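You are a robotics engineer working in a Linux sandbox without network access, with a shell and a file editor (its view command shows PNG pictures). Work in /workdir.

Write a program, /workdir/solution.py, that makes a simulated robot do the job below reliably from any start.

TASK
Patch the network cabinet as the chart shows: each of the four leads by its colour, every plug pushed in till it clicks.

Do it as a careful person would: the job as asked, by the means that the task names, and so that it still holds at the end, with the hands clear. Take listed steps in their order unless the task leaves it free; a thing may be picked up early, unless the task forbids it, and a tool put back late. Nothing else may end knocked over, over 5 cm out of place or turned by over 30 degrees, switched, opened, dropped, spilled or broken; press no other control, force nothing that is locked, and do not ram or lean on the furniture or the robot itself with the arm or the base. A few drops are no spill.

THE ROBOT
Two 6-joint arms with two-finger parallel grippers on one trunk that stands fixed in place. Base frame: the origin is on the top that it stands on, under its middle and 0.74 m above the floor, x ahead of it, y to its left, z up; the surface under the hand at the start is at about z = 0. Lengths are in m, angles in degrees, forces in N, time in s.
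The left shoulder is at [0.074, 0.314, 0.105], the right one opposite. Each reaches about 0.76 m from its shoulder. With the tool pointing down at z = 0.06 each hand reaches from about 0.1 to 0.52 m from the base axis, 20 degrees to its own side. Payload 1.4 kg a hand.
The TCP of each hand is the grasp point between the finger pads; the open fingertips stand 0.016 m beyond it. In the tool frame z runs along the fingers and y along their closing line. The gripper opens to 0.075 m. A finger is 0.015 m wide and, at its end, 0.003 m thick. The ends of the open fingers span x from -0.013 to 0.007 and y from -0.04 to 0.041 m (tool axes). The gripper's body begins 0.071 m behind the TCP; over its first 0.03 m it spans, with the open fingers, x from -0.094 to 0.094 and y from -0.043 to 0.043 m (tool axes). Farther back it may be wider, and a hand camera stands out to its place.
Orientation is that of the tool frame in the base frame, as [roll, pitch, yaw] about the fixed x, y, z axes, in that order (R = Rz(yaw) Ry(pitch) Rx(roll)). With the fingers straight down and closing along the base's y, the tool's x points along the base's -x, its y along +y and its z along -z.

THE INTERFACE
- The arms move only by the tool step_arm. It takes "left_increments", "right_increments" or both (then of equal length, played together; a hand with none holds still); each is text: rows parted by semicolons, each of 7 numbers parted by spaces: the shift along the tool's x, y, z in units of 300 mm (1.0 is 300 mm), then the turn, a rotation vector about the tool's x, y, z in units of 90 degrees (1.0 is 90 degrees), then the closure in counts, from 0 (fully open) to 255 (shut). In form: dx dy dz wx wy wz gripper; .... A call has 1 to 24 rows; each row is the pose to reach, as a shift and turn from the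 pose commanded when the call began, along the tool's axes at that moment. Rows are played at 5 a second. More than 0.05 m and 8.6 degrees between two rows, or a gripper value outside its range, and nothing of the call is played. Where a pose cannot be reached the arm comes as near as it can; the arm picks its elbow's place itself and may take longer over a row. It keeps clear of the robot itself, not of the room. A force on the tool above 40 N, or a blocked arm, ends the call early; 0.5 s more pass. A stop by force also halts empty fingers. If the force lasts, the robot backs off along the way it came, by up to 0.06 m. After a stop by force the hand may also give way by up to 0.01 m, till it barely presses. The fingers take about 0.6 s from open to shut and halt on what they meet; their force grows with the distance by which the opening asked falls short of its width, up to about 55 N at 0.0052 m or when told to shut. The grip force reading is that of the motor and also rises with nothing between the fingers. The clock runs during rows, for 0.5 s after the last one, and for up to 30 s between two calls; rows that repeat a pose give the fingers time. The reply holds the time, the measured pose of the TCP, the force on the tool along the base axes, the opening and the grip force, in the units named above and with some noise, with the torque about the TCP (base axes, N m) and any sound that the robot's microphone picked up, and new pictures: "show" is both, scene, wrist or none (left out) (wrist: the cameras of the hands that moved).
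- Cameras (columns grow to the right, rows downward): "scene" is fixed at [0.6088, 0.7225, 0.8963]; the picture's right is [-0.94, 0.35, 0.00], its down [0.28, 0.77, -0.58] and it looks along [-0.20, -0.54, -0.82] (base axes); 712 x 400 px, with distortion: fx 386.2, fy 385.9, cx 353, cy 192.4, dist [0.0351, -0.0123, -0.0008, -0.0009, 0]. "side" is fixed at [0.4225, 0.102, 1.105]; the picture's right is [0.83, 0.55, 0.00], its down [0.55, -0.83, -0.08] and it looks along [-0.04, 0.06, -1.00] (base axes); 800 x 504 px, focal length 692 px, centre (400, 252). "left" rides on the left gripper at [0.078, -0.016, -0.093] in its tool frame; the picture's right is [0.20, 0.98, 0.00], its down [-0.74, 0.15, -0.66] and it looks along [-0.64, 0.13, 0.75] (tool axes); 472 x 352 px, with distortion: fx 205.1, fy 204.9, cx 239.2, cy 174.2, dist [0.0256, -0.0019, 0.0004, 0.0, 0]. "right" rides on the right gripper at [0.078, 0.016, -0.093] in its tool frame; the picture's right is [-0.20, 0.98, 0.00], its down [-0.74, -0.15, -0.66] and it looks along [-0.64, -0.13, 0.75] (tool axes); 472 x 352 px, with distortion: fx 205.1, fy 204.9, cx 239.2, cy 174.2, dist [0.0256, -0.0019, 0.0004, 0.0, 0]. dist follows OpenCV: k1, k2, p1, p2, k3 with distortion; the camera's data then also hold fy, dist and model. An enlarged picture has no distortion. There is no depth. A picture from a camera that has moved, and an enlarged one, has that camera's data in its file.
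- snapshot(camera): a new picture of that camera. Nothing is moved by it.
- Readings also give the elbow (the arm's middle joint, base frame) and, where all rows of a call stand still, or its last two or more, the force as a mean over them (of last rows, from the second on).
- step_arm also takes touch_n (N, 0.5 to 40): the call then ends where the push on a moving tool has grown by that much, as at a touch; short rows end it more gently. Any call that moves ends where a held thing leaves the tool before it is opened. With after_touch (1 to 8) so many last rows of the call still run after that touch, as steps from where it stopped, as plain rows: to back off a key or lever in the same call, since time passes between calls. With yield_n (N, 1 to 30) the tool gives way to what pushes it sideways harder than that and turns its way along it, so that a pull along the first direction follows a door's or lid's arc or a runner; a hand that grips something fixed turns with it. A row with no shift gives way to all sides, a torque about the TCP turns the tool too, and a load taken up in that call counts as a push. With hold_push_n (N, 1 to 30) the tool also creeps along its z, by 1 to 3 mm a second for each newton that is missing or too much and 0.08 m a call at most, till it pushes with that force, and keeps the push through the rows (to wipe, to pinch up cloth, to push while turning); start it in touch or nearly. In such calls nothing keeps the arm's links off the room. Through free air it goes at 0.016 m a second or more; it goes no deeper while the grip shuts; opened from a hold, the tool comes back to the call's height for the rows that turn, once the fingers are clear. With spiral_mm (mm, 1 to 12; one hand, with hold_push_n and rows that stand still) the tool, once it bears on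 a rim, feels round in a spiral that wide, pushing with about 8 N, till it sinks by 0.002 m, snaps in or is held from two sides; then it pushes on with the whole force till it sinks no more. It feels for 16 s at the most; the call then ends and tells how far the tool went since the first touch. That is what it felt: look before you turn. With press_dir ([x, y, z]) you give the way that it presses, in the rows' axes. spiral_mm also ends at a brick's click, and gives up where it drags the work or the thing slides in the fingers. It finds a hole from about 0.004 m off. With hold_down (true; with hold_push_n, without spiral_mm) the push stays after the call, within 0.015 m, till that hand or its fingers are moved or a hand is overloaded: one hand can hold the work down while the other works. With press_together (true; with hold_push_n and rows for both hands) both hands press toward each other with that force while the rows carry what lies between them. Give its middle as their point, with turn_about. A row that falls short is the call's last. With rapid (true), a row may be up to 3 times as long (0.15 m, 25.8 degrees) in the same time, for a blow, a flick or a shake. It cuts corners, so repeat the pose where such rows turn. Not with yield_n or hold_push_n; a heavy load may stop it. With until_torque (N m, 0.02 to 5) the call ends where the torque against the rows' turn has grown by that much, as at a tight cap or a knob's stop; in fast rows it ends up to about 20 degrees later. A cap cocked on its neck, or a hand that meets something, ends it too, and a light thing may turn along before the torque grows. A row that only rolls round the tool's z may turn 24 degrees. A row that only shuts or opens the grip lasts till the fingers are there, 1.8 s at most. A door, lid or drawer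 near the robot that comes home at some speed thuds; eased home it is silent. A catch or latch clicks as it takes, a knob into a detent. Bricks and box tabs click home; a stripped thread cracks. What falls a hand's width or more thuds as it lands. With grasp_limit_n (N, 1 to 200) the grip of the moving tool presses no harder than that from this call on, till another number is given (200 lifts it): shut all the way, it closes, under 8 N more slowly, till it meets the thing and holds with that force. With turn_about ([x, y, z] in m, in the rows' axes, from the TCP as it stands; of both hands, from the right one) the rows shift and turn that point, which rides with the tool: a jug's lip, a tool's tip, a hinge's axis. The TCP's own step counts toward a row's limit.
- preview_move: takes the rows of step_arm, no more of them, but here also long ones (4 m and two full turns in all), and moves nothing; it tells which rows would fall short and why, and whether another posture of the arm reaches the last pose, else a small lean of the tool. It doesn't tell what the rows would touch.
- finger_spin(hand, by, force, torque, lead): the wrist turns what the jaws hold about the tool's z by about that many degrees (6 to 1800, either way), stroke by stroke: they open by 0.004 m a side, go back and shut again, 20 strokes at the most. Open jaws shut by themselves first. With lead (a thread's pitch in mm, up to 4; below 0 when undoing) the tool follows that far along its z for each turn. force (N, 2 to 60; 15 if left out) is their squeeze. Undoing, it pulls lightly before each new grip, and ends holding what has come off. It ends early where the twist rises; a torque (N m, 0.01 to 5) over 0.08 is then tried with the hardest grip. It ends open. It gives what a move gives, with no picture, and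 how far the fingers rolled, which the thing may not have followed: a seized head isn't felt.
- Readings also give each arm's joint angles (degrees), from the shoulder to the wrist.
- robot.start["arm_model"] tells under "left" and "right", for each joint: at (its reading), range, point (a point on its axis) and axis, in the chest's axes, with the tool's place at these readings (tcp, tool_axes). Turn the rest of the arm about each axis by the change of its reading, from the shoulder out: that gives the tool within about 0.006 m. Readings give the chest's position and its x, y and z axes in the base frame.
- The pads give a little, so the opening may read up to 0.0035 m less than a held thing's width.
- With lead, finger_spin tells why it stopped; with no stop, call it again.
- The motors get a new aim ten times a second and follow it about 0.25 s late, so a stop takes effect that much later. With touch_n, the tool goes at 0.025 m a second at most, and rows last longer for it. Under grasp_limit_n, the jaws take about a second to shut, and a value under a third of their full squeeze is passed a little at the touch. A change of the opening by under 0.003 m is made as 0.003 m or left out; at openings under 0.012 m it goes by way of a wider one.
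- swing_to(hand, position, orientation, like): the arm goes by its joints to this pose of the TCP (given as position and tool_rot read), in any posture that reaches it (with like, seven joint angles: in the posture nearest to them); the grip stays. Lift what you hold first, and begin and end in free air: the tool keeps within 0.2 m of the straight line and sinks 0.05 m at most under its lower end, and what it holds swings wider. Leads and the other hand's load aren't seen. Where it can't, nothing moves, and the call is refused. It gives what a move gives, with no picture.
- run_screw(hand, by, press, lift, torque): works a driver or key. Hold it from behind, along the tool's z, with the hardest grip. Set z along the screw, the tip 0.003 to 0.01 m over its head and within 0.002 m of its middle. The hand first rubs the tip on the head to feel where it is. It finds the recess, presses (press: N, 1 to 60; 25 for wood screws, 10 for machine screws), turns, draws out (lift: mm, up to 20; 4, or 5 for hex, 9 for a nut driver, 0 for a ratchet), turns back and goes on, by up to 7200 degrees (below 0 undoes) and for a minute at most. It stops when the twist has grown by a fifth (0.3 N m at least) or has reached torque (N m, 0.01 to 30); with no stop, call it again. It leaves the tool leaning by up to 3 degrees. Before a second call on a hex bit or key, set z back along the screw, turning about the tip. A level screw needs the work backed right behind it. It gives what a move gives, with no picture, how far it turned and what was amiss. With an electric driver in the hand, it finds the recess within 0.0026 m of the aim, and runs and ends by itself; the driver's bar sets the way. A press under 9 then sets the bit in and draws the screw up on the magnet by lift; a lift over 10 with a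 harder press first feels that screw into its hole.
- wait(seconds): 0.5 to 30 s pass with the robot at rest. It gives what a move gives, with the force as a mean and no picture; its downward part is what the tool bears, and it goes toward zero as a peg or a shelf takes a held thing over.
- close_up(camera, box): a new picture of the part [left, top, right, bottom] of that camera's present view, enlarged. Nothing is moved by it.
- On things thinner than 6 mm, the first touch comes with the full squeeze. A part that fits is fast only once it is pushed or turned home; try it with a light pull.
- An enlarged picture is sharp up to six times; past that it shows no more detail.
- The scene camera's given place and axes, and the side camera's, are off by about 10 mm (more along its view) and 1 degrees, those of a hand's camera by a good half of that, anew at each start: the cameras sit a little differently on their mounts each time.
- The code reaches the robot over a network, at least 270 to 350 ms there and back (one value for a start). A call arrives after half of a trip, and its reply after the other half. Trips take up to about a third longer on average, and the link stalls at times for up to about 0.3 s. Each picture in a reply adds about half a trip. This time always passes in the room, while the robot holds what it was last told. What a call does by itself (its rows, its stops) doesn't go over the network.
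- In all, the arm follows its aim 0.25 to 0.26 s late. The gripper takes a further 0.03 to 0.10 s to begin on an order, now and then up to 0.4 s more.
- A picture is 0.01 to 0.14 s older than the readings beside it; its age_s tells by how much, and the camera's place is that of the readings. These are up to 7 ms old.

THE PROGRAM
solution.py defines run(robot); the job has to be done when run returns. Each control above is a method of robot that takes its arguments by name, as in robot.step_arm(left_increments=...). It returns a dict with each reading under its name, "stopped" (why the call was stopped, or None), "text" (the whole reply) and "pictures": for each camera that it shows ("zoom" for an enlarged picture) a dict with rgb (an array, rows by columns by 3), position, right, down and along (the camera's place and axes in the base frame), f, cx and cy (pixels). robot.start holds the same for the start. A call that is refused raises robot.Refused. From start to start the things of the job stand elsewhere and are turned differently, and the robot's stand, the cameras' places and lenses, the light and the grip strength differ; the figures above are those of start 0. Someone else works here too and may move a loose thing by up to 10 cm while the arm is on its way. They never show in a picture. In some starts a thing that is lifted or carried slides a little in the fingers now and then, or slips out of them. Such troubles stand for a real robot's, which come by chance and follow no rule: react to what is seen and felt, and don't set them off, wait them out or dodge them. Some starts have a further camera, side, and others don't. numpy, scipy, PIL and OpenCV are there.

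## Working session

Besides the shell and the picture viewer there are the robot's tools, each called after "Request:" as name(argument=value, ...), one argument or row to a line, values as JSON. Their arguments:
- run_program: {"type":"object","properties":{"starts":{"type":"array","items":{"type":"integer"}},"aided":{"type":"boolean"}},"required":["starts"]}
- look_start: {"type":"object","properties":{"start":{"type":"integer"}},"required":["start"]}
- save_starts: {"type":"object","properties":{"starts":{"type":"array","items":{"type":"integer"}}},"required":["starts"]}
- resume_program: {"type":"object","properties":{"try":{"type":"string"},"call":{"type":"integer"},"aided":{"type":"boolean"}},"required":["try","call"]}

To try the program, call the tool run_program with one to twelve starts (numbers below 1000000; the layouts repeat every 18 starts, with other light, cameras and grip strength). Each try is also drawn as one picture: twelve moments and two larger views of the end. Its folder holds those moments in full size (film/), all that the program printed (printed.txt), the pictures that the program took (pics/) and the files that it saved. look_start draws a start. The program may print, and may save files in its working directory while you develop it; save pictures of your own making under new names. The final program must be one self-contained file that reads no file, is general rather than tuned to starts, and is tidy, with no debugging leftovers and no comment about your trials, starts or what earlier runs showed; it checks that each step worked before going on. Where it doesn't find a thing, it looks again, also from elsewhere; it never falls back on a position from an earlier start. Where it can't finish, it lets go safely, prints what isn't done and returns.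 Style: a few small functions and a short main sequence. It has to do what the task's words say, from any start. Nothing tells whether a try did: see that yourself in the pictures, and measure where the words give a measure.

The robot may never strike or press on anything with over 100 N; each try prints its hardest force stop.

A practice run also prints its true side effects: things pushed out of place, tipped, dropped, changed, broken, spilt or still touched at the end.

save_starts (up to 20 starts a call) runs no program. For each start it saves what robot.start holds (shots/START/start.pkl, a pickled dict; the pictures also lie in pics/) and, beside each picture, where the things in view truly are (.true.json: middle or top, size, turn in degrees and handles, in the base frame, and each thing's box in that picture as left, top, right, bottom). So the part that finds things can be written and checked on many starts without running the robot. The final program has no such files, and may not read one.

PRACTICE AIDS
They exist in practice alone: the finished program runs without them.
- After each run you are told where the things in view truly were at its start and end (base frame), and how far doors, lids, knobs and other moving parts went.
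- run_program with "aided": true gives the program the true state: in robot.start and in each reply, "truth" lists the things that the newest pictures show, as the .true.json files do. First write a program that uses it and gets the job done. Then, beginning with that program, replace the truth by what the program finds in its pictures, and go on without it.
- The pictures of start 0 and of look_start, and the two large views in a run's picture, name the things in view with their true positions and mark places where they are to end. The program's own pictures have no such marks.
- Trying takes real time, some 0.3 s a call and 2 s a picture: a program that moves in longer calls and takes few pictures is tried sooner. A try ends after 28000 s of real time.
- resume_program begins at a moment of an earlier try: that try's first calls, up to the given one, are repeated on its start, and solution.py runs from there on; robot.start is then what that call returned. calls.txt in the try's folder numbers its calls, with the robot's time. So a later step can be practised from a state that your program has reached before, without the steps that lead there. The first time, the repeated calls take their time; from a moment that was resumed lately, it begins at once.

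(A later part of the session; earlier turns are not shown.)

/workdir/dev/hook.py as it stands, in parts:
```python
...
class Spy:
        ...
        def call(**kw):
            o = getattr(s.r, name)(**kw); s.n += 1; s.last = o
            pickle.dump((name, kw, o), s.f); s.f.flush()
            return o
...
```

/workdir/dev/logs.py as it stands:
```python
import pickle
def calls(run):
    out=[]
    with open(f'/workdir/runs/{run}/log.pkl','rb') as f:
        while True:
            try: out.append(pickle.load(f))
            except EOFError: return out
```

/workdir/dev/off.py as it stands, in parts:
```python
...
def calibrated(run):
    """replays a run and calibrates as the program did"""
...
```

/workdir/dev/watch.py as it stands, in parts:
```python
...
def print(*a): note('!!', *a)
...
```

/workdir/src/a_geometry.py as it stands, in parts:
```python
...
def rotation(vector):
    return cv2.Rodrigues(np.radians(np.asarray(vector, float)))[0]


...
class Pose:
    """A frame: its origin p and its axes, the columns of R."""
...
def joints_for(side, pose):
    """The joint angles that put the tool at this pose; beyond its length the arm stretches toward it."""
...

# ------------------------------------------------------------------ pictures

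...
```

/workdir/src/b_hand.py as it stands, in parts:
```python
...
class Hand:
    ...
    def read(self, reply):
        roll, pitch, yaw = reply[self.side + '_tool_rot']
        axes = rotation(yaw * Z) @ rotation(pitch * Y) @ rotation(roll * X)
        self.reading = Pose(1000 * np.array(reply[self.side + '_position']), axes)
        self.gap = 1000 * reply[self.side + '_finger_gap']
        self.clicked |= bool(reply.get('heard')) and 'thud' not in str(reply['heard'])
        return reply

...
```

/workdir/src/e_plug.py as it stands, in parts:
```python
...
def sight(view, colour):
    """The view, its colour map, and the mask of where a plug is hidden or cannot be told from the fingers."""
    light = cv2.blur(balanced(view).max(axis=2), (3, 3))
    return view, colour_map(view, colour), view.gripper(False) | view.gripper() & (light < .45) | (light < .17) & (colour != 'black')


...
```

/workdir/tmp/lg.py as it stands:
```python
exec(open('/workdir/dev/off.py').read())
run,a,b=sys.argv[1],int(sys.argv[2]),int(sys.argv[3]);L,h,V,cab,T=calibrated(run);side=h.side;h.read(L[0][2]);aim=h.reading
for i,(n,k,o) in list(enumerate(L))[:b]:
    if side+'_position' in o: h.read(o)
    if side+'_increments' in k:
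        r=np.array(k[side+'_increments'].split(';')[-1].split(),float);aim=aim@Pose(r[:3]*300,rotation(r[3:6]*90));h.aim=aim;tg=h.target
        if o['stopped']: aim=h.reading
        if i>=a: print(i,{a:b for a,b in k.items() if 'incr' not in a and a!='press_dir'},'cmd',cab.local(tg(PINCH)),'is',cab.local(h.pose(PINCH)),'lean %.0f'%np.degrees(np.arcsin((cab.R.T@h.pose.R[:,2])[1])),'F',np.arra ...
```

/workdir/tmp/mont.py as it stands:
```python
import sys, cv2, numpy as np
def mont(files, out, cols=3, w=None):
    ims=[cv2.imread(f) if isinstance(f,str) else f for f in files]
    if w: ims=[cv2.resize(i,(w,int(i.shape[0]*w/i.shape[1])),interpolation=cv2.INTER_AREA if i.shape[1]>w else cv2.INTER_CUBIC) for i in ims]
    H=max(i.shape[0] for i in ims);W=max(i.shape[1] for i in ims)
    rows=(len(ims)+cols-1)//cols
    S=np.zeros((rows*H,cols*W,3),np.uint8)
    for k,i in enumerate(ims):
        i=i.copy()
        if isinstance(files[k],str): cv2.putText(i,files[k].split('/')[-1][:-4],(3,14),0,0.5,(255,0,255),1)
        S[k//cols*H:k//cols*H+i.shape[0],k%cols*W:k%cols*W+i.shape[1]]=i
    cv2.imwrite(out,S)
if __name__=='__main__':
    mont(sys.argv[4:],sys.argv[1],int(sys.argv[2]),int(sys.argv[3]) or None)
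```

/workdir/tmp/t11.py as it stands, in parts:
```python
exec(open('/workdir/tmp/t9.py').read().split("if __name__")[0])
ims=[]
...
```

Request:
run_program(
  starts=[2,5,13,1],
  aided=true,
)

```text
start 2: the program ran to its end; ended at 742 s after 425 calls; force stops 3, the hardest at 50 N; side effects: none; picture: runs/020_start2/film.png
truly, at the start (base frame, m): yellow lead middle [0.659, 0.252, 0.003]; yellow plug middle [0.589, 0.337, 0.006], turned -129.0 degrees; yellow plug middle [0.561, 0.303, 0.006], turned -129.0 degrees; green lead middle [0.554, 0.399, 0.003]; green plug middle [0.48, 0.479, 0.006], turned -130.0 degrees; green plug middle [0.452, 0.445, 0.006], turned -130.0 degrees; red lead middle [0.291, -0.029, 0.003]; red plug middle [0.206, 0.041, 0.006], turned -118.0 degrees; red plug middle [0.185, 0.002, 0.006], turned -118.0 degrees; black lead middle [0.188, -0.117, 0.003]; black plug middle [0.123, -0.03, 0.006], turned -132.0 degrees; black plug middle [0.094, -0.063, 0.006], turned -132.0 degrees; network cabinet middle [0.403, 0.156, 0.021], turned -119.0 degrees; patch chart middle [0.648, -0.027, 0.133], turned -145.0 degrees
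truly, at the end (base frame, m): yellow lead middle [0.565, 0.26, 0.045]; yellow plug middle [0.472, 0.311, 0.008], turned 175.0 degrees; yellow plug middle [0.497, 0.233, 0.055], turned -119.0 degrees; green lead middle [0.54, 0.177, 0.092]; green plug middle [0.515, 0.287, 0.017], turned -167.0 degrees; green plug middle [0.453, 0.152, 0.055], turned -119.0 degrees; red lead middle [0.397, 0.027, 0.058]; red plug middle [0.262, 0.042, 0.01], turned 124.0 degrees; red plug middle [0.43, 0.111, 0.055], turned -121.0 degrees; black lead middle [0.15, -0.117, 0.015]; black plug middle [0.155, -0.004, 0.006], turned -38.0 degrees; black plug middle [0.034, -0.102, 0.006], turned -89.0 degrees; network cabinet middle [0.403, 0.156, 0.021], turned -119.0 degrees; patch chart middle [0.648, -0.027, 0.133], turned -145.0 degrees

start 5: the program ran to its end; ended at 1184 s after 803 calls; force stops 3, the hardest at 47 N; side effects: none; picture: runs/020_start5/film.png
truly, at the start (base frame, m): yellow lead middle [0.208, -0.05, 0.003]; yellow plug middle [0.165, -0.152, 0.006], turned -34.0 degrees; green lead middle [0.163, 0.137, 0.003]; green plug middle [0.126, 0.033, 0.006], turned -8.0 degrees; green plug middle [0.17, 0.026, 0.006], turned -8.0 degrees; red lead middle [0.68, -0.257, 0.003]; red plug middle [0.589, -0.312, 0.006], turned -54.0 degrees; red plug middle [0.615, -0.348, 0.006], turned -54.0 degrees; black lead middle [0.532, -0.394, 0.003]; black plug middle [0.425, -0.424, 0.006], turned -45.0 degrees; black plug middle [0.456, -0.455, 0.006], turned -45.0 degrees; network cabinet middle [0.44, -0.16, 0.021], turned -61.0 degrees; patch chart middle [0.684, -0.021, 0.133], turned -46.0 degrees
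truly, at the end (base frame, m): yellow lead middle [0.417, -0.01, 0.044]; yellow plug middle [0.425, -0.04, 0.055], turned -61.0 degrees; yellow plug middle [0.28, -0.061, 0.008], turned 19.0 degrees; green lead middle [0.477, -0.021, 0.051]; green plug middle [0.47, -0.121, 0.055], turned -60.0 degrees; green plug middle [0.375, -0.01, 0.008], turned -128.0 degrees; red lead middle [0.517, -0.253, 0.044]; red plug middle [0.492, -0.161, 0.055], turned -62.0 degrees; red plug middle [0.398, -0.323, 0.009], turned -108.0 degrees; black lead middle [0.441, -0.512, 0.003]; black plug middle [0.398, -0.413, 0.006], turned -130.0 degrees; black plug middle [0.431, -0.421, 0.007], turned -163.0 degrees; network cabinet middle [0.44, -0.16, 0.021], turned -61.0 degrees; patch chart middle [0.684, -0.021, 0.133], turned -46.0 degrees

start 13: the program ran to its end; ended at 504 s after 285 calls; force stops 1, the hardest at 49 N; side effects: none; picture: runs/020_start13/film.png
truly, at the start (base frame, m): yellow lead middle [0.411, 0.289, 0.005]; yellow plug middle [0.32, 0.359, 0.006], turned -116.0 degrees; yellow plug middle [0.307, 0.312, 0.006], turned -121.0 degrees; green lead middle [0.404, 0.336, 0.003]; green plug middle [0.403, 0.444, 0.006], turned -164.0 degrees; green plug middle [0.36, 0.438, 0.006], turned -170.0 degrees; red lead middle [0.123, -0.012, 0.003]; red plug middle [0.085, 0.091, 0.006], turned -148.0 degrees; red plug middle [0.048, 0.068, 0.006], turned -148.0 degrees; black lead middle [0.194, -0.198, 0.003]; black plug middle [0.122, -0.117, 0.006], turned -127.0 degrees; black plug middle [0.096, -0.152, 0.006], turned -127.0 degrees; network cabinet middle [0.308, 0.108, 0.021], turned -135.0 degrees; patch chart middle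 [0.577, 0.011, 0.133], turned -136.0 degrees
truly, at the end (base frame, m): yellow lead middle [0.315, 0.408, 0.005]; yellow plug middle [0.351, 0.303, 0.006], turned 26.0 degrees; yellow plug middle [0.31, 0.322, 0.01], turned -41.0 degrees; green lead middle [0.387, 0.133, 0.121]; green plug middle [0.305, 0.162, 0.055], turned -135.0 degrees; green plug middle [0.353, 0.091, 0.055], turned -134.0 degrees; red lead middle [0.123, -0.012, 0.003]; red plug middle [0.085, 0.091, 0.006], turned -148.0 degrees; red plug middle [0.048, 0.068, 0.006], turned -148.0 degrees; black lead middle [0.194, -0.198, 0.003]; black plug middle [0.122, -0.117, 0.006], turned -127.0 degrees; black plug middle [0.096, -0.152, 0.006], turned -127.0 degrees; network cabinet middle [0.308, 0.109, 0.021], turned -135.0 degrees

start 1: the program ran to its end; ended at 229 s after 154 calls; force stops 0; side effects: none; picture: runs/020_start1/film.png
truly, at the start (base frame, m): yellow lead middle [0.273, -0.112, 0.003]; yellow plug middle [0.164, -0.132, 0.006], turned -68.0 degrees; yellow plug middle [0.18, -0.173, 0.006], turned -68.0 degrees; green lead middle [0.22, 0.038, 0.003]; green plug middle [0.116, 0.001, 0.006], turned -59.0 degrees; green plug middle [0.139, -0.037, 0.006], turned -59.0 degrees; red lead middle [0.327, -0.628, 0.003]; red plug middle [0.219, -0.605, 0.006], turned -91.0 degrees; red plug middle [0.219, -0.649, 0.006], turned -91.0 degrees; black lead middle [0.162, -0.645, 0.003]; black plug middle [0.077, -0.579, 0.006], turned -83.0 degrees; black plug middle [0.082, -0.623, 0.006], turned -83.0 degrees; patch chart middle [0.499, -0.332, 0.133], turned -98.0 degrees; network cabinet middle [0.241, -0.385, 0.021], turned -99.0 degrees
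truly, at the end (base frame, m): yellow lead middle [0.277, -0.123, 0.003]; yellow plug middle [0.167, -0.135, 0.006], turned -79.0 degrees; yellow plug middle [0.18, -0.173, 0.006], turned -69.0 degrees; green lead middle [0.289, -0.076, 0.009]; green plug middle [0.185, -0.089, 0.012], turned -49.0 degrees; green plug middle [0.215, -0.107, 0.01], turned -126.0 degrees; red lead middle [0.327, -0.628, 0.003]; red plug middle [0.219, -0.605, 0.006], turned -91.0 degrees; red plug middle [0.219, -0.649, 0.006], turned -91.0 degrees; black lead middle [0.162, -0.645, 0.003]; black plug middle [0.077, -0.579, 0.006], turned -83.0 degrees; black plug middle [0.082, -0.623, 0.006], turned -83.0 degrees; network cabinet middle [0.241, -0.385, 0.021], turned -99.0 degrees; patch chart middle [0.514, -0.332, 0.133], turned -96.0 degrees
```

```bash
cd /workdir; for s in 2 1; do echo "== $s"; cut -c1-150 runs/020_start$s/notes.txt; done
```

```text
== 2
27 survey left 
27 green BEDROOM
35  grasp [-278  -95    4] az -11 cost 0 | true (array([-277,  -97,    6]), 90, -11)
42   held [ 7.9  0.6 12.6] 88  | -0+90 err [-3. -0.  1.]
48   held [-1.1  1.1 25.4] 32  | 14+16 err [-0.  3. -3.]
51   held [-0.8  0.9 24.8] 32  | 32+2 err [ 1.  2. -2.]
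58   press [ -0.8   3.9 -16.9] went [-0.   1.3 -6.7] snap it sank and be
60 => IN t=97
60 green 1
67  grasp [-179   52    9] az -33 cost 0 | true (array([-168,   41,   12]), 76, -46)
70 !! green plug for 1: the hand is held up by something
72 => failed t=114
72 green 1
82  grasp [-171   47   12] az -33 cost 5 | true (array([-168,   41,   12]), 76, -46)
85 !! green plug for 1: the hand is held up by something
87 => failed t=137
87 green 1
97  grasp [-179   53    9] az -33 cost 0 | true (array([-168,   41,   12]), 76, -46)
100 !! green plug for 1: the hand is held up by something
102 => failed t=158
102 red WALL PAD
110  grasp [ 239 -116    3] az 1 cost 0 | true (array([ 240, -116,    6]), 90, 1)
119   held [ 5.6  0.3 11.3] 89  | -0+90 err [-1. -3. -0.]
123   held [-2.8  0.7 22. ] 35  | 14+22 err [-0. -0. -2.]
126   held [-3.3  0.8 23.1] 34  | 35+2 err [-2.  2. -1.]
132   press [  0.8   2.  -16.3] went [ 0.1  0.  -4.6] snap it sank and be
134 => IN t=212
134 red 2
144  grasp [166 -73  14] az 14 cost 15 | true (array([168, -69,  11]), 79, -140)
149 !! red plug for 2: the fingers have missed the plug
151 => failed t=238
151 red 2
163  grasp [166 -73  14] az 14 cost 19 | true (array([168, -69,  11]), 79, -140)
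170 !! red plug for 2: the fingers have missed the plug
172 => failed t=266
172 red 2
179  grasp [164 -71  11] az 11 cost 5 | true (array([165, -70,  11]), 82, -156)
187 !! red plug for 2: the fingers have missed the plug
189 => failed t=289
189 yellow LINE IN
197  grasp [-220   80    5] az -10 cost 20 | true (array([-205,   67,    6]), 90, -10)
209  laid [-210.    0.    8.]
217  grasp [-221   -6    7] az -28 cost 0 | true (array([-216,   -9,    8]), 80, -28)
225   held [4.7 0.3 8.4] 80  | -0+80 err [-4.  1.  1.]
229   held [-0.8  0.9 17.4] 47  | 14+33 err [-0.  1. -1.]
233   held [-6.   1.3 21.7] 27  | 15+11 err [-1.  2. -3.]
236   held [-5.   0.9 19.9] 26  | 27+1 err [-1.  2.  0.]
246   press [  0.    1.4 -15.5] went [-0.1  0.6 -5.9] snap it sank and be
248 => IN t=385
248 yellow UPLINK
255  grasp [-292   73    7] az -61 cost 9 | true (array([-283,   64,    7]), 90, -70)
263   held [ 4.9  0.7 13.5] 88 R | 0+90 err [-11.  10.   1.]
271   held [-6.5  1.4 27.2] 29 R | 14+13 err [-0.  3. -5.]
274   held [-7.3  1.  32. ] 67 R | 29+1 err [-10.  -6.  -7.]
284   press [ -1.8 -14.2  24.5] went [ 2.  -3.9  4.6]  
286   held [-6.2  1.  26.4] 29 R | 69+41 err [-11. -12.  -3.]
296   press [ 2.1  2.4 -2.7] went [ 2.2  0.6 -0.5]  
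298   held [-7.2  1.  32.2] 69 R | 30+2 err [-11.  -7.  -6.]
300 !! yellow plug for UPLINK: the hand is held up by something
305  laid [-210.  -30.   26.]
305 => failed t=504
305 yellow UPLINK
312  grasp [-183  -18    5] az 26 cost 0 | true (array([-174,  -21,    7]), 89, -64)
320   held [ 7.4  0.5 11.2] 88 R | 1+90 err [-5.  1. -1.]
326   held [-1.5  1.7 27.6] 33 R | 14+17 err [ 0.  4. -5.]
329   held [-1.1  1.3 26.3] 41 R | 33+2 err [-8. -6. -2.]
336   press [-3.2 -0.3 -1.2] went [-2.   2.1  0.1]  
338   held [-0.7  1.2 26. ] 33 R | 42+10 err [-10.  -7.  -0.]
346   press [ 1.1  2.8 -2.7] went [ 2.2  0.5 -0.3]  
348   held [-1.   1.4 26.5] 33 R | 34+2 err [-8. -6. -3.]
354   press [ 2.3  1.8 -2.8] went [ 2.1  0.9 -0.3]  
355 !! yellow plug for UPLINK: the plug does not click in
360  laid [-210.  -30.   26.]
360 => failed t=632
360 yellow UPLINK
367  grasp [-182  -17    6] az 21 cost 0 | true (array([-174,  -20,    8]), 87, -69)
376   held [ 6.3  0.5 10.6] 85 R | 0+87 err [-6. -0. -1.]
381   held [-2.1  1.2 24.1] 34 R | 14+19 err [-1.  3. -4.]
384 !! yellow plug for UPLINK: the plug does not sit well in the fingers
389  laid [-210.  -30.   26.]
389 => failed t=682
389 black DC OUT
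397  grasp [ 298 -156   -1] az -14 cost 4 | true (array([ 298, -155,    6]), 90, -13)
404   held [ 1.2  1.9 21.7] 73  | -8+90 err [-2. -2. -9.]
409 !! black plug for DC OUT: the plug does not sit well in the fingers
414  laid [ 300. -150.   26.]
414 => failed t=727
414 black DC OUT
414 !! black plug for DC OUT: the way is blocked
416 => failed t=730
416 black DC OUT
416 !! black plug for DC OUT: the way is blocked
418 => failed t=732
418 black POWER
418 !! black plug for POWER: the way is blocked
420 => failed t=734
420 black POWER
420 !! black plug for POWER: the way is blocked
422 => failed t=737
422 black POWER
422 !! black plug for POWER: the way is blocked
424 => failed t=739
425 !! not done: ['UPLINK', '1', '2', 'DC OUT', 'POWER']
== 1
33 survey right 
33 green BEDROOM
45  grasp [-366 -185    3] az 40 cost 0 | true (array([-362, -184,    6]), 90, 40)
53   held [ 6.1 -0.6 12.1] 90  | -0+90 err [-3. -4. -1.]
54 !! green plug for BEDROOM: the hand is held up by something
60  laid [-300. -150.   26.]
60 => failed t=96
60 green BEDROOM
68  grasp [-289 -105   10] az 60 cost 0 | true (array([-284, -102,   12]), 78, 50)
69 !! green plug for BEDROOM: the hand is held up by something
71 => failed t=111
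71 green BEDROOM
79  grasp [-289 -105   10] az 60 cost 0 | true (array([-284, -102,   12]), 78, 50)
80 !! green plug for BEDROOM: the hand is held up by something
82 => failed t=125
82 green 1
90  grasp [-289 -105   10] az 60 cost 0 | true (array([-284, -102,   12]), 78, 50)
91 !! green plug for 1: the hand is held up by something
93 => failed t=139
93 green 1
101  grasp [-289 -105   10] az 60 cost 0 | true (array([-284, -102,   12]), 78, 50)
102 !! green plug for 1: the hand is held up by something
104 => failed t=153
104 green 1
112  grasp [-289 -105   10] az 60 cost 0 | true (array([-284, -102,   12]), 78, 50)
113 !! green plug for 1: the hand is held up by something
115 => failed t=167
115 red WALL PAD
123 !! red plug for WALL PAD: the plug is no longer where it was
125 => failed t=184
125 red WALL PAD
132 !! red plug for WALL PAD: the plug is no longer where it was
134 => failed t=198
134 red WALL PAD
142 !! red plug for WALL PAD: the plug is no longer where it was
144 => failed t=214
144 red 2
152 !! red plug for 2: the plug is no longer where it was
153 CRASH     o = getattr(s.r, name)(**kw); s.n += 1; s.last = o
           ~~~~~~~~~~~~^^
Refused: row 1 steps farther than a row can; nothing moved
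```

```bash
cd /workdir; for s in 5 13; do echo "== $s"; grep -v "=> failed" runs/020_start$s/notes.txt | sed 's/array//; s/  */ /g; s/ plug for [A-Z0-9 ]*//' | cut -c1-90 | awk '!/^[0-9]+ (green|red|yellow|black) [A-Z0-9]/ || !seen[$2 $3]++' | head -95 ; done; python3 tmp/lg.py 020_start1 45 56
```

```text
== 5
45 survey right 
45 green BEDROOM
53 grasp [-326 -181 5] az 53 cost 0 | true (([-321, -181, 6]), 90, 53)
60 held [ 5.2 -0.5 11.9] 89 | -0+90 err [-4. -2. 1.]
66 held [-4.1 -0.9 23.5] 34 | 15+19 err [ 2. 4. -4.]
69 held [-4.3 -0.9 23.6] 35 | 34+1 err [ 3. 6. -1.]
77 press [-2.4 -0. -4.9] went [-1.4 1.7 0.1] 
79 held [-4.3 -1. 23.7] 36 | 35+1 err [-1. 7. -1.]
87 press [ -0.7 6.9 -17.2] went [-0. 2.2 -6.8] snap it sank and be
89 => IN t=160
89 green 1
96 grasp [-174 60 11] az -60 cost 18 | true (([-177, 60, 11]), 76, 29)
105 held [-3.3 -0.8 17.6] 78 R | 6+74 err [ 3. -1. -1.]
110 held [-5.1 -1.1 20.6] 75 R | 14+64 err [ 0. 6. -4.]
115 held [-4.8 -1. 20.1] 75 R | 14+63 err [-1. 4. -4.]
120 held [-4.7 -0.9 19.9] 75 R | 14+63 err [ 1. 4. -3.]
126 held [-5.3 -1. 20.5] 74 R | 14+63 err [ 1. 4. -4.]
126 !! green: the plug cannot be turned nose down
131 laid [-210. -30. 26.]
138 grasp [-164 7 6] az 15 cost 11 | true (([-162, 5, 9]), 87, 30)
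140 !! green: the hand is held up by something
158 grasp [-166 10 1] az 13 cost 5 | true (([-162, 5, 9]), 87, 31)
160 !! green: the hand is held up by something
162 red WALL PAD
170 grasp [206 58 4] az 7 cost 30 | true (([205, 57, 6]), 90, 7)
178 !! red: the fingers have missed the plug
188 grasp [207 60 3] az 7 cost 30 | true (([207, 57, 6]), 90, 7)
196 !! red: the fingers have missed the plug
210 grasp [220 62 3] az 15 cost 30 | true (([219, 61, 6]), 90, 15)
220 laid [210. -90. 8.]
228 grasp [223 -91 3] az 16 cost 0 | true (([222, -92, 7]), 89, 16)
237 held [ 4.5 -0.3 10. ] 89 | -0+88 err [ 2. -1. -0.]
242 held [-6.8 -0.8 23.2] 26 | 14+12 err [ 1. 1. -3.]
245 held [-4.3 -0.1 17.7] 26 | 26+1 err [ 0. -2. 4.]
253 press [ 0.3 -1.8 -11.8] went [ 1.2 -3.5 -13.1] snap it sank and be
255 => IN t=442
255 red 2
262 grasp [233 79 4] az 74 cost 32 | true (([235, 80, 7]), 90, 66)
273 laid [210. -90. 8.]
280 grasp [199 -87 7] az 19 cost 0 | true (([199, -88, 10]), 85, 22)
287 !! red: the plug does not sit well in the fingers
292 laid [ 150. -150. 26.]
299 grasp [ 125 -114 5] az -46 cost 39 | true (([ 121, -115, 9]), 90, -47)
307 !! red: the fingers have missed the plug
316 grasp [ 123 -112 5] az -54 cost 39 | true (([ 118, -113, 9]), 90, -54)
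328 laid [ 120. -150. 8.]
335 grasp [ 126 -115 5] az -46 cost 30 | true (([ 122, -116, 9]), 90, -47)
343 !! red: the fingers have missed the plug
345 yellow LINE IN
359 grasp [-182 -255 5] az 27 cost 0 | true (([-180, -256, 6]), 90, 27)
367 held [ 2.1 -0.3 10.9] 91 | 0+90 err [-1. -1. 1.]
372 held [-4.6 -0.6 18.3] 48 | 14+28 err [ 2. 3. -1.]
377 held [-9.1 -0.8 20.3] 21 | 14+6 err [ 1. 4. -2.]
380 held [-9.9 -0.8 21.5] 22 | 21+1 err [ 0. 6. -2.]
387 press [ -0.4 3.5 -17.1] went [ 0. 0.4 -6.1] snap it sank and be
389 => IN t=664
389 yellow UPLINK
407 grasp [-165 -92 11] az -10 cost 33 | true (([-165, -91, 8]), 86, 79)
414 !! yellow: the fingers have missed the plug
425 grasp [-163 -92 9] az -9 cost 5 | true (([-164, -92, 8]), 85, 80)
433 !! yellow: the fingers have missed the plug
444 grasp [-163 -92 9] az -9 cost 5 | true (([-164, -92, 8]), 85, 80)
452 !! yellow: the fingers have missed the plug
454 black DC OUT
568 !! black: no free black plug is to be seen
581 grasp [ 265 -127 -3] az 21 cost 0 | true (([ 265, -130, 6]), 90, 23)
589 !! black: the plug does not sit well in the fingers
594 laid [ 240. -150. 26.]
708 !! black: no free black plug is to be seen
710 black POWER
718 !! black: the plug cannot be reached
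802 CRASH o = getattr(s.r, name)(**kw); s.n += 1; s.last = o
 ~~~~~~~~~~~~^^
Refused: row 1 steps farther than a row can; nothing moved

== 13
27 survey left 
27 green BEDROOM
35 grasp [-266 -201 3] az -35 cost 0 | true (([-270, -197, 6]), 90, -35)
42 held [ 5.1 0.3 11.9] 91 | -0+90 err [ 2. -4. -2.]
47 held [-3.2 0.6 23.7] 51 | 15+26 err [ 1. 4. -4.]
52 held [-9. 0.8 25.3] 20 | 15+4 err [ 1. 6. -4.]
55 held [-9.2 0.8 25.6] 21 | 21+2 err [ 2. 6. -3.]
62 press [ 2.4 0.3 -3.6] went [2.1 1.5 0.4] 
64 held [-9.1 0.8 25.5] 21 | 21+3 err [ 2. 6. -3.]
72 press [ 0.4 5.2 -16.9] went [-1.3 1.1 -6.6] snap it sank and be
74 => IN t=155
74 green 1
81 grasp [-199 -6 19] az -43 cost 0 | true (([-198, 1, 13]), 71, -49)
90 held [-4.2 -0. 20.5] 79 | 0+78 err [ 3. -2. -4.]
96 held [-15.6 0.6 25.6] 27 | 14+13 err [ 1. 3. -4.]
99 held [-15.9 0.7 25.9] 28 | 26+0 err [ 0. 5. -2.]
105 press [ 0.5 6.7 -16.2] went [ -0.3 5.4 -14.2] snap it sank and be
107 => IN t=225
107 red WALL PAD
112 !! red: the way is blocked
122 grasp [ 218 -152 6] az -14 cost 0 | true (([ 212, -156, 6]), 90, -13)
123 !! red: the hand is held up by something
133 grasp [ 216 -154 8] az -14 cost 0 | true (([ 212, -156, 6]), 90, -13)
134 !! red: the hand is held up by something
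136 red 2
142 !! red: the arm was stopped on its way
144 !! red: the way is blocked
146 !! red: the way is blocked
148 yellow LINE IN
156 grasp [-142 -149 7] az 10 cost 0 | true (([-144, -145, 6]), 90, 10)
163 held [ 3.3 0.3 11.8] 90 | -0+90 err [ 1. -2. -2.]
168 held [-7.5 0.8 22.9] 32 | 14+17 err [ 0. 3. -5.]
171 held [-8.6 0.9 24.4] 37 | 31+1 err [-1. 5. -4.]
180 press [ -1.4 5.3 -13.7] went [-0.5 2.6 -4.7] 
182 held [-5.5 0.5 20.8] 46 | 36+1 err [-1. 2. -2.]
182 !! yellow: the hand is held up by something
187 laid [-120. -150. 26.]
196 grasp [-130 -151 6] az 80 cost 0 | true (([-127, -144, 9]), 90, 81)
197 !! yellow: the hand is held up by something
208 grasp [-120 -153 23] az 80 cost 0 | true (([-127, -144, 9]), 90, 81)
209 !! yellow: the hand is held up by something
211 yellow UPLINK
220 grasp [-130 -151 6] az 80 cost 0 | true (([-127, -144, 9]), 90, 81)
221 !! yellow: the hand is held up by something
232 grasp [-130 -152 5] az 80 cost 0 | true (([-127, -146, 9]), 89, 81)
233 !! yellow: the hand is held up by something
244 grasp [-131 -152 5] az 80 cost 0 | true (([-127, -146, 9]), 89, 81)
251 held [ 7.2 -0.2 2.5] 67 | -0+76 err [ 1. -5. 2.]
252 !! yellow: the hand is held up by something
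257 laid [-150. -150. 26.]
257 black DC OUT
263 !! black: the way is blocked
270 !! black: the way is blocked
277 !! black: the way is blocked
279 black POWER
284 !! black: the way is blocked
284 CRASH o = getattr(s.r, name)(**kw); s.n += 1; s.last = o
 ~~~~~~~~~~~~^^
Refused: row 1 steps farther than a row can; nothing moved

46 {} cmd [-370.3 -180.1   17.3] is [-369.7 -179.6   18.3] lean 0 F [-1.4 -0.6  1.1] 31.9  
47 {} cmd [-370.8 -180.5   16.3] is [-370.7 -180.1   16. ] lean 0 F [ 2.4 -0.6 -0.1] 31.9  
48 {} cmd [-370.3 -180.5   17.6] is [-370.7 -179.9   16.6] lean -0 F [ 1.4 -0.4  0.1] 31.9  
49 {'touch_n': 8} cmd [-370.3 -180.5   -1.4] is [-369.5 -180.6    7. ] lean -1 F [ 1.8 -1.   0. ] 31.9  ce on the tool changed by as muc
50 {} cmd [-369.5 -180.6    7. ] is [-370.1 -180.9    7.2] lean -1 F [ 3.2 -1.  -0.5] 31.9  
51 {'grasp_limit_n': 4} cmd [-369.5 -180.6    7. ] is [-370.5 -180.2    6.8] lean -0 F [-0.2  0.6  0. ] 14.2  
52 {} cmd [-369.5 -180.6   27. ] is [-370.5 -180.2   24.7] lean -0 F [-0.8 -0.4 -2.3] 14.2  
54 {} cmd [-40.7  26.9  76.7] is [-41.   29.8  98.3] lean 43 F [0.2 2.8 2.4] 14.2  
55 {} cmd [-40.7  26.9  91.7] is [-41.1  28.1 111.9] lean 43 F [-1.5 -1.5 -2.4] 14.2  
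```

```bash
cd /workdir; cat > tmp/tx.py <<'E'
exec(open('/workdir/dev/off.py').read())
run=sys.argv[1];L,h,V,cab,T=calibrated(run);side=h.side;h.read(L[0][2]);aim=h.reading;want=[int(a) for a in sys.argv[2:]]
for i,(n,k,o) in enumerate(L):
    if side+'_position' in o: h.read(o)
    if side+'_increments' in k:
        r=np.array(k[side+'_increments'].split(';')[-1].split(),float);aim=aim@Pose(r[:3]*300,rotation(r[3:6]*90));h.aim=aim
        if i in want:
            print(i,'cmd',aim.p,joints_for(side,aim),'is',h.reading.p,joints_for(side,h.reading),'F',o[side+'_contact_force'])
            print('   ',[l[:260] for l in o['text'].split('\n') if not l.startswith(('left_','right_','chest','time','left j','right j'))])
        if o['stopped'] or 'hold_push_n' in k: aim=h.reading
E
python3 tmp/tx.py 020_start1 54 69 ; python3 tmp/tx.py 020_start13 123 142 182 197; python3 tmp/tx.py 020_start2 69 70 300;  python3 tmp/tx.py 020_start5 140
```

```text
54 cmd [ 270.7 -343.9   73.1] [-14.5 -40.  147.8  34.2  85.7  -2.9] is [ 273.7 -344.1   94.4] [-14.3 -40.2 143.4  38.   85.9  -2.5] F [2.7, -0.6, 2.4]
    ["right hand out of reach, approached as far as the arm can: row 19 (row 19: the arm would meet the robot's body; short by 0.021 m and 0.0 degrees)"]
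69 cmd [194.4 -97.2  39.8] [ 55.1  10.8 113.5  60.2  89.2   4.5] is [196.  -97.6  61.7] [ 55.2   9.1 110.2  64.8  90.    4.9] F [-0.5, 0.1, 1.1]
    []
123 cmd [47.2 55.3 33.5] [-87.2   5.2 120.5  53.3  91.3 -29. ] is [51.3 55.4 59. ] [-85.8   3.9 115.9  59.9  91.8 -29.2] F [-1.0, -1.1, 0.4]
    ["left hand out of reach, approached as far as the arm can: row 1 (row 1: the arm would meet the robot's body; short by 0.021 m and 2.0 degrees)"]
142 cmd [48.6 59.1 55.7] [-86.8   2.7 117.8  58.5  91.3 -28.8] is [ 58.8 -49.2  27.1] [-78.7  37.1  83.2  73.5 101.8 -55.2] F [2.8, 1.5, 3.8]
    ['stops so far: 1, the hardest at 49 N', 'stopped in row 7 (left hand): the force on the tool passed its limit at 49 N (the readings are from after the stop); the commanded pose is now the measured one']
197 cmd [302.4 306.5  33.1] [  7.5   4.7 121.1  53.2  91.3 -29.2] is [290.9 316.8  34.9] [  7.8   3.8 121.6  55.3  87.5 -29.9] F [0.7, -0.1, 2.8]
    ['stops so far: 1, the hardest at 49 N']
69 cmd [549.4 277.9  33.8] [-7.  53.7 47.  73.2 90.  59.6] is [542.2 279.5  41.9] [-7.1 52.5 47.3 74.7 89.3 58.6] F [1.4, -2.2, 21.0]
    []
70 cmd [552.9 276.9  30.4] [-7.  54.3 46.5 72.6 90.3 59.9] is [542.3 279.6  41.4] [-7.2 52.8 46.9 75.  89.2 58.8] F [-0.7, -2.2, 25.4]
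    []
300 cmd [401.  214.6  89.2] [ -38.4   24.9  101.    76.3   18.8 -116. ] is [388.7 207.7  90.2] [ -39.1   22.6  100.9   76.8   23.8 -113.5] F [-2.4, 1.4, 25.5]
    ['stops so far: 3, the hardest at 50 N']
140 cmd [367.1  -3.1  24. ] [ 46.   47.   61.3  71.3  88.4 -26.2] is [373.1  -8.6  38.7] [ 46.2  45.8  60.2  72.7  91.8 -25.5] F [-1.7, 2.3, 23.8]
    []
```

```bash
cd /workdir; grep -l preview dev/*.py; python3 - <<'E'
import sys,glob;sys.path[:0]=['/workdir/dev']
from logs import calls
L=calls('020_start1')
o=L[54][2];print({k:v for k,v in o.items() if not k.startswith(('left_','right_','chest')) and k not in('text','pictures','truth')})
for r in sorted(glob.glob('runs/00*/log.pkl'))[:6]:
    c=0
    for n,k,o in calls(r.split('/')[1]):
        if n=='preview_move' and isinstance(o,dict) and c<3 and 'short' in o['text']: c+=1;print(r,{a:str(b)[:400] for a,b in o.items()})
E
P=runs/020_start2; python3 tmp/mont.py tmp/m.png 3 520 $(for c in 64 66 70 141 143; do grep -c . /dev/null >/dev/null; done; echo) 2>/dev/null; cat > tmp/pv.py <<'E'
"""pv.py run cols width call... : the pictures of these calls (nearest earlier call with a picture)"""
import sys;sys.path[:0]=['/workdir/dev','/workdir/tmp']
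from logs import calls;from mont import mont;import cv2,numpy as np
ims=[];cache={}
run=sys.argv[1]
for a in sys.argv[4:]:
    if a.startswith('0') and '_' in a: run=a;continue
    L=cache.setdefault(run,None) or calls(run);cache[run]=L
    fixed=a.endswith('f');i=int(a.rstrip('f'))
    while not(isinstance(L[i][2],dict) and L[i][2].get('pictures') and (L[i][1].get('camera') in('side','scene'))==fixed): i-=1
    im=np.ascontiguousarray(list(L[i][2]['pictures'].values())[0]['rgb'][...,::-1]);cv2.putText(im,str(i),(3,18),0,.7,(255,0,255),2);ims.append(im)
mont(ims,'/workdir/tmp/m.png',int(sys.argv[2]),int(sys.argv[3]))
E
python3 tmp/pv.py 020_start2 4 400 67f 67 144f 144 263f 274 329 346 384 397 404 409
```

```text
{'stopped': None, 'time': 83.3, 'right hand out of reach, approached as far as the arm can': "row 19 (row 19: the arm would meet the robot's body; short by 0.021 m and 0.0 degrees)", "right joints allow a turn about the tool's z of": [130.0, -130.0]}Traceback (most recent call last):
  File "<stdin>", line 7, in <module>
ValueError: too many values to unpack (expected 3)
```

View /workdir/tmp/m.png

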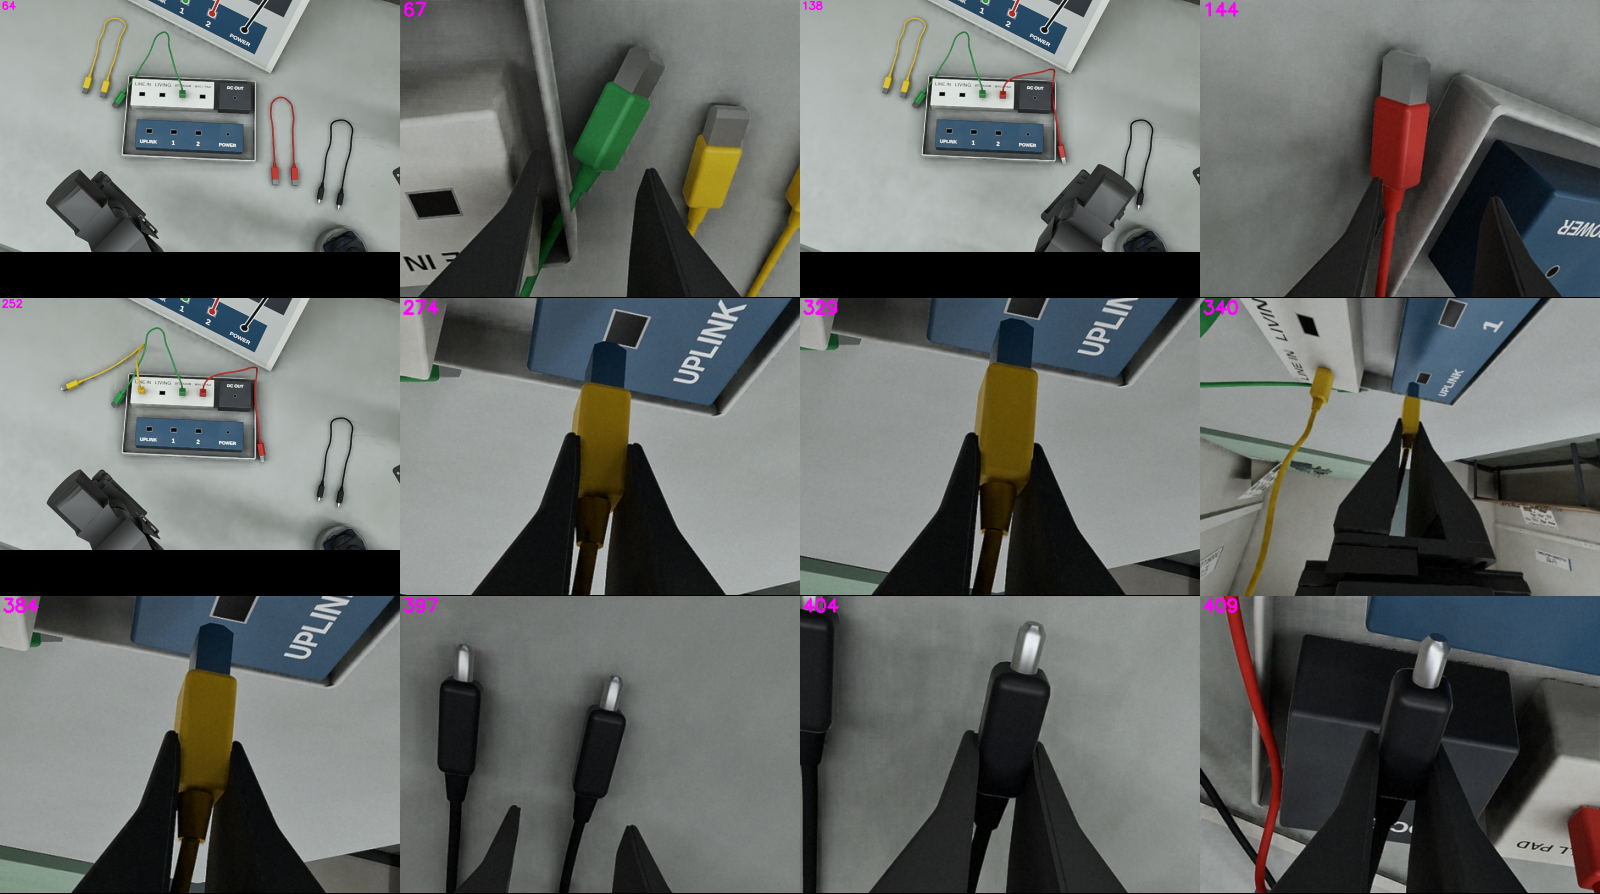

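```bash
cd /workdir; cat > tmp/t17.py <<'E'
exec(open('/workdir/dev/off.py').read())
ims=[]
for run,idx,col in (('020_start2',274,'yellow'),('020_start2',384,'yellow'),('020_start13',47,'green'),('020_start13',171,'yellow'),('020_start5',287,'red'),('020_start5',245,'red'),('020_start2',404,'black'),('020_start5',589,'black')):
    L,h,V,cab,T=calibrated(run);v=[v for v in V if v.index==idx][0];_,sh,hid=sight(v,col)
    m=np.dstack([hid*160,sh*255,sh*255]).astype(np.uint8)
    ims.append(np.vstack([v.rgb[:,150:350,::-1],m[:,150:350]]));print(idx,v.gap,[t['size'] for t in v.truth if t['name']==col+' plug'][:1])
mont(ims,'tmp/m.png',8)
E
python3 tmp/t17.py
```

```text
274 11.1 [[0.014, 0.012, 0.051]]
384 10.9 [[0.014, 0.012, 0.051]]
47 14.3 [[0.014, 0.012, 0.051]]
171 13.5 [[0.014, 0.012, 0.051]]Traceback (most recent call last):
  File "/workdir/tmp/t17.py", line 4, in <module>
    L,h,V,cab,T=calibrated(run);v=[v for v in V if v.index==idx][0];_,sh,hid=sight(v,col)
                                  ~~~~~~~~~~~~~~~~~~~~~~~~~~~~~~^^^
IndexError: list index out of range
```

View /workdir/tmp/m.png

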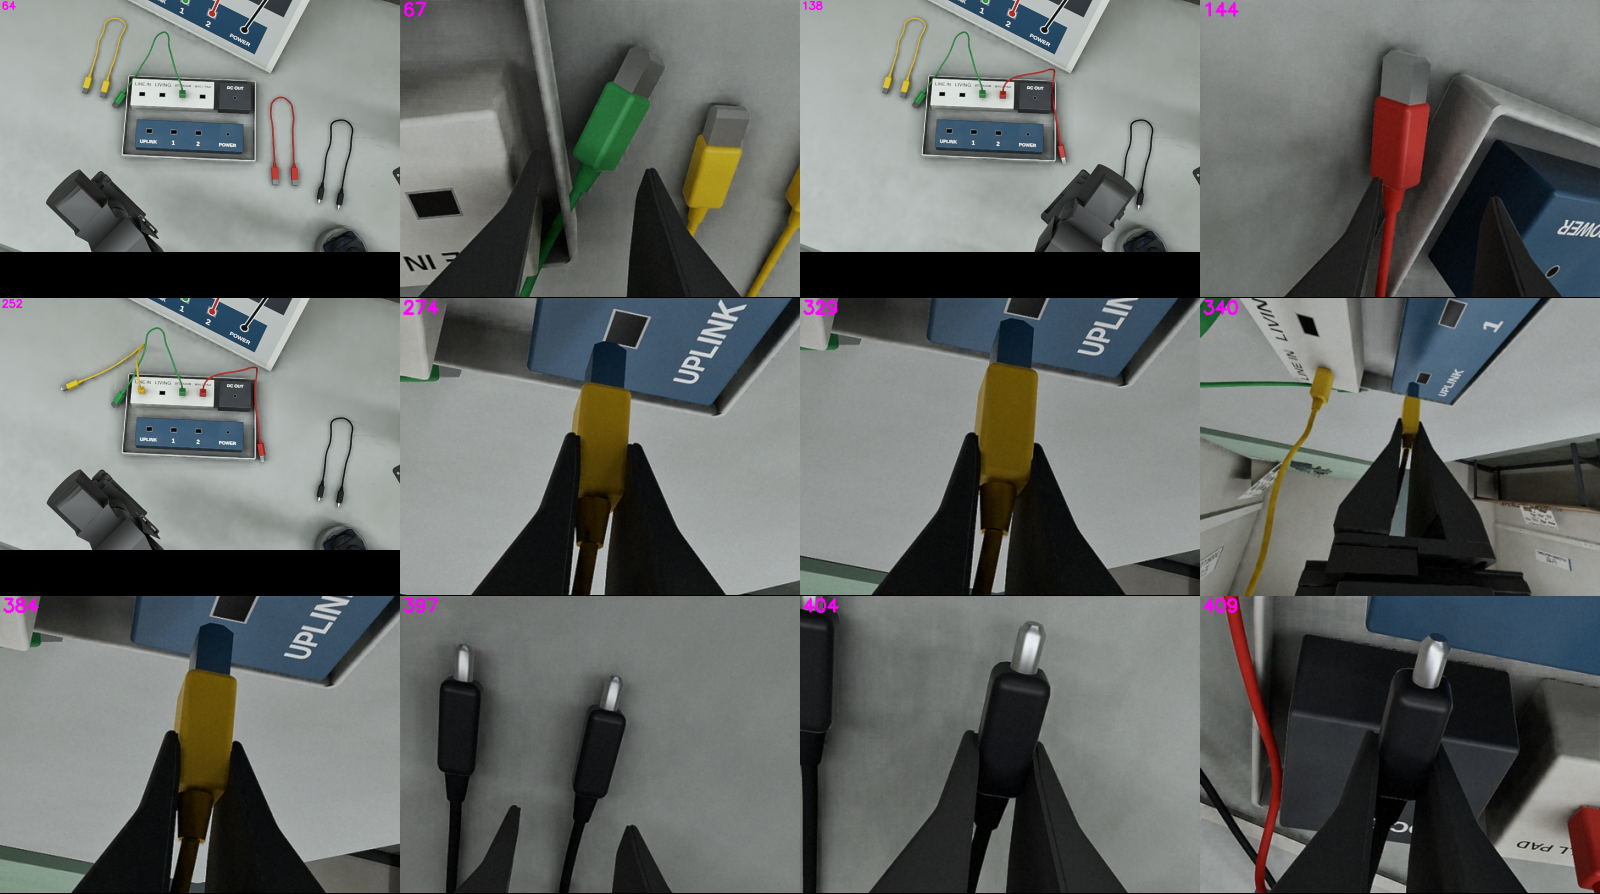

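```bash
cd /workdir; sed -i "s/('020_start5',287,'red'),//" tmp/t17.py; python3 tmp/t17.py && python3 tmp/lg.py 020_start5 284 288
```

```text
274 11.1 [[0.014, 0.012, 0.051]]
384 10.9 [[0.014, 0.012, 0.051]]
47 14.3 [[0.014, 0.012, 0.051]]
171 13.5 [[0.014, 0.012, 0.051]]
245 13.5 [[0.014, 0.012, 0.051]]
404 11.799999999999999 [[0.012, 0.012, 0.048]]
589 11.5 [[0.012, 0.012, 0.048]]
284 {'touch_n': 8} cmd [198.3 -81.3   4.4] is [196.7 -80.9   3.8] lean 0 F [-2.3 -2.3  0.7] 31.8  
285 {} cmd [198.3 -81.3   3.8] is [196.7 -80.8   3.8] lean 0 F [-0.9 -2.7  0.2] 31.8  
286 {'grasp_limit_n': 4} cmd [198.3 -81.3   3.8] is [197.7 -80.1   3.8] lean 0 F [1.1 1.9 1.5] 18.0  
287 {} cmd [198.3 -81.3  23.8] is [198.  -80.7  20.7] lean 0 F [-0.8 -0.  -1.1] 18.0  
```

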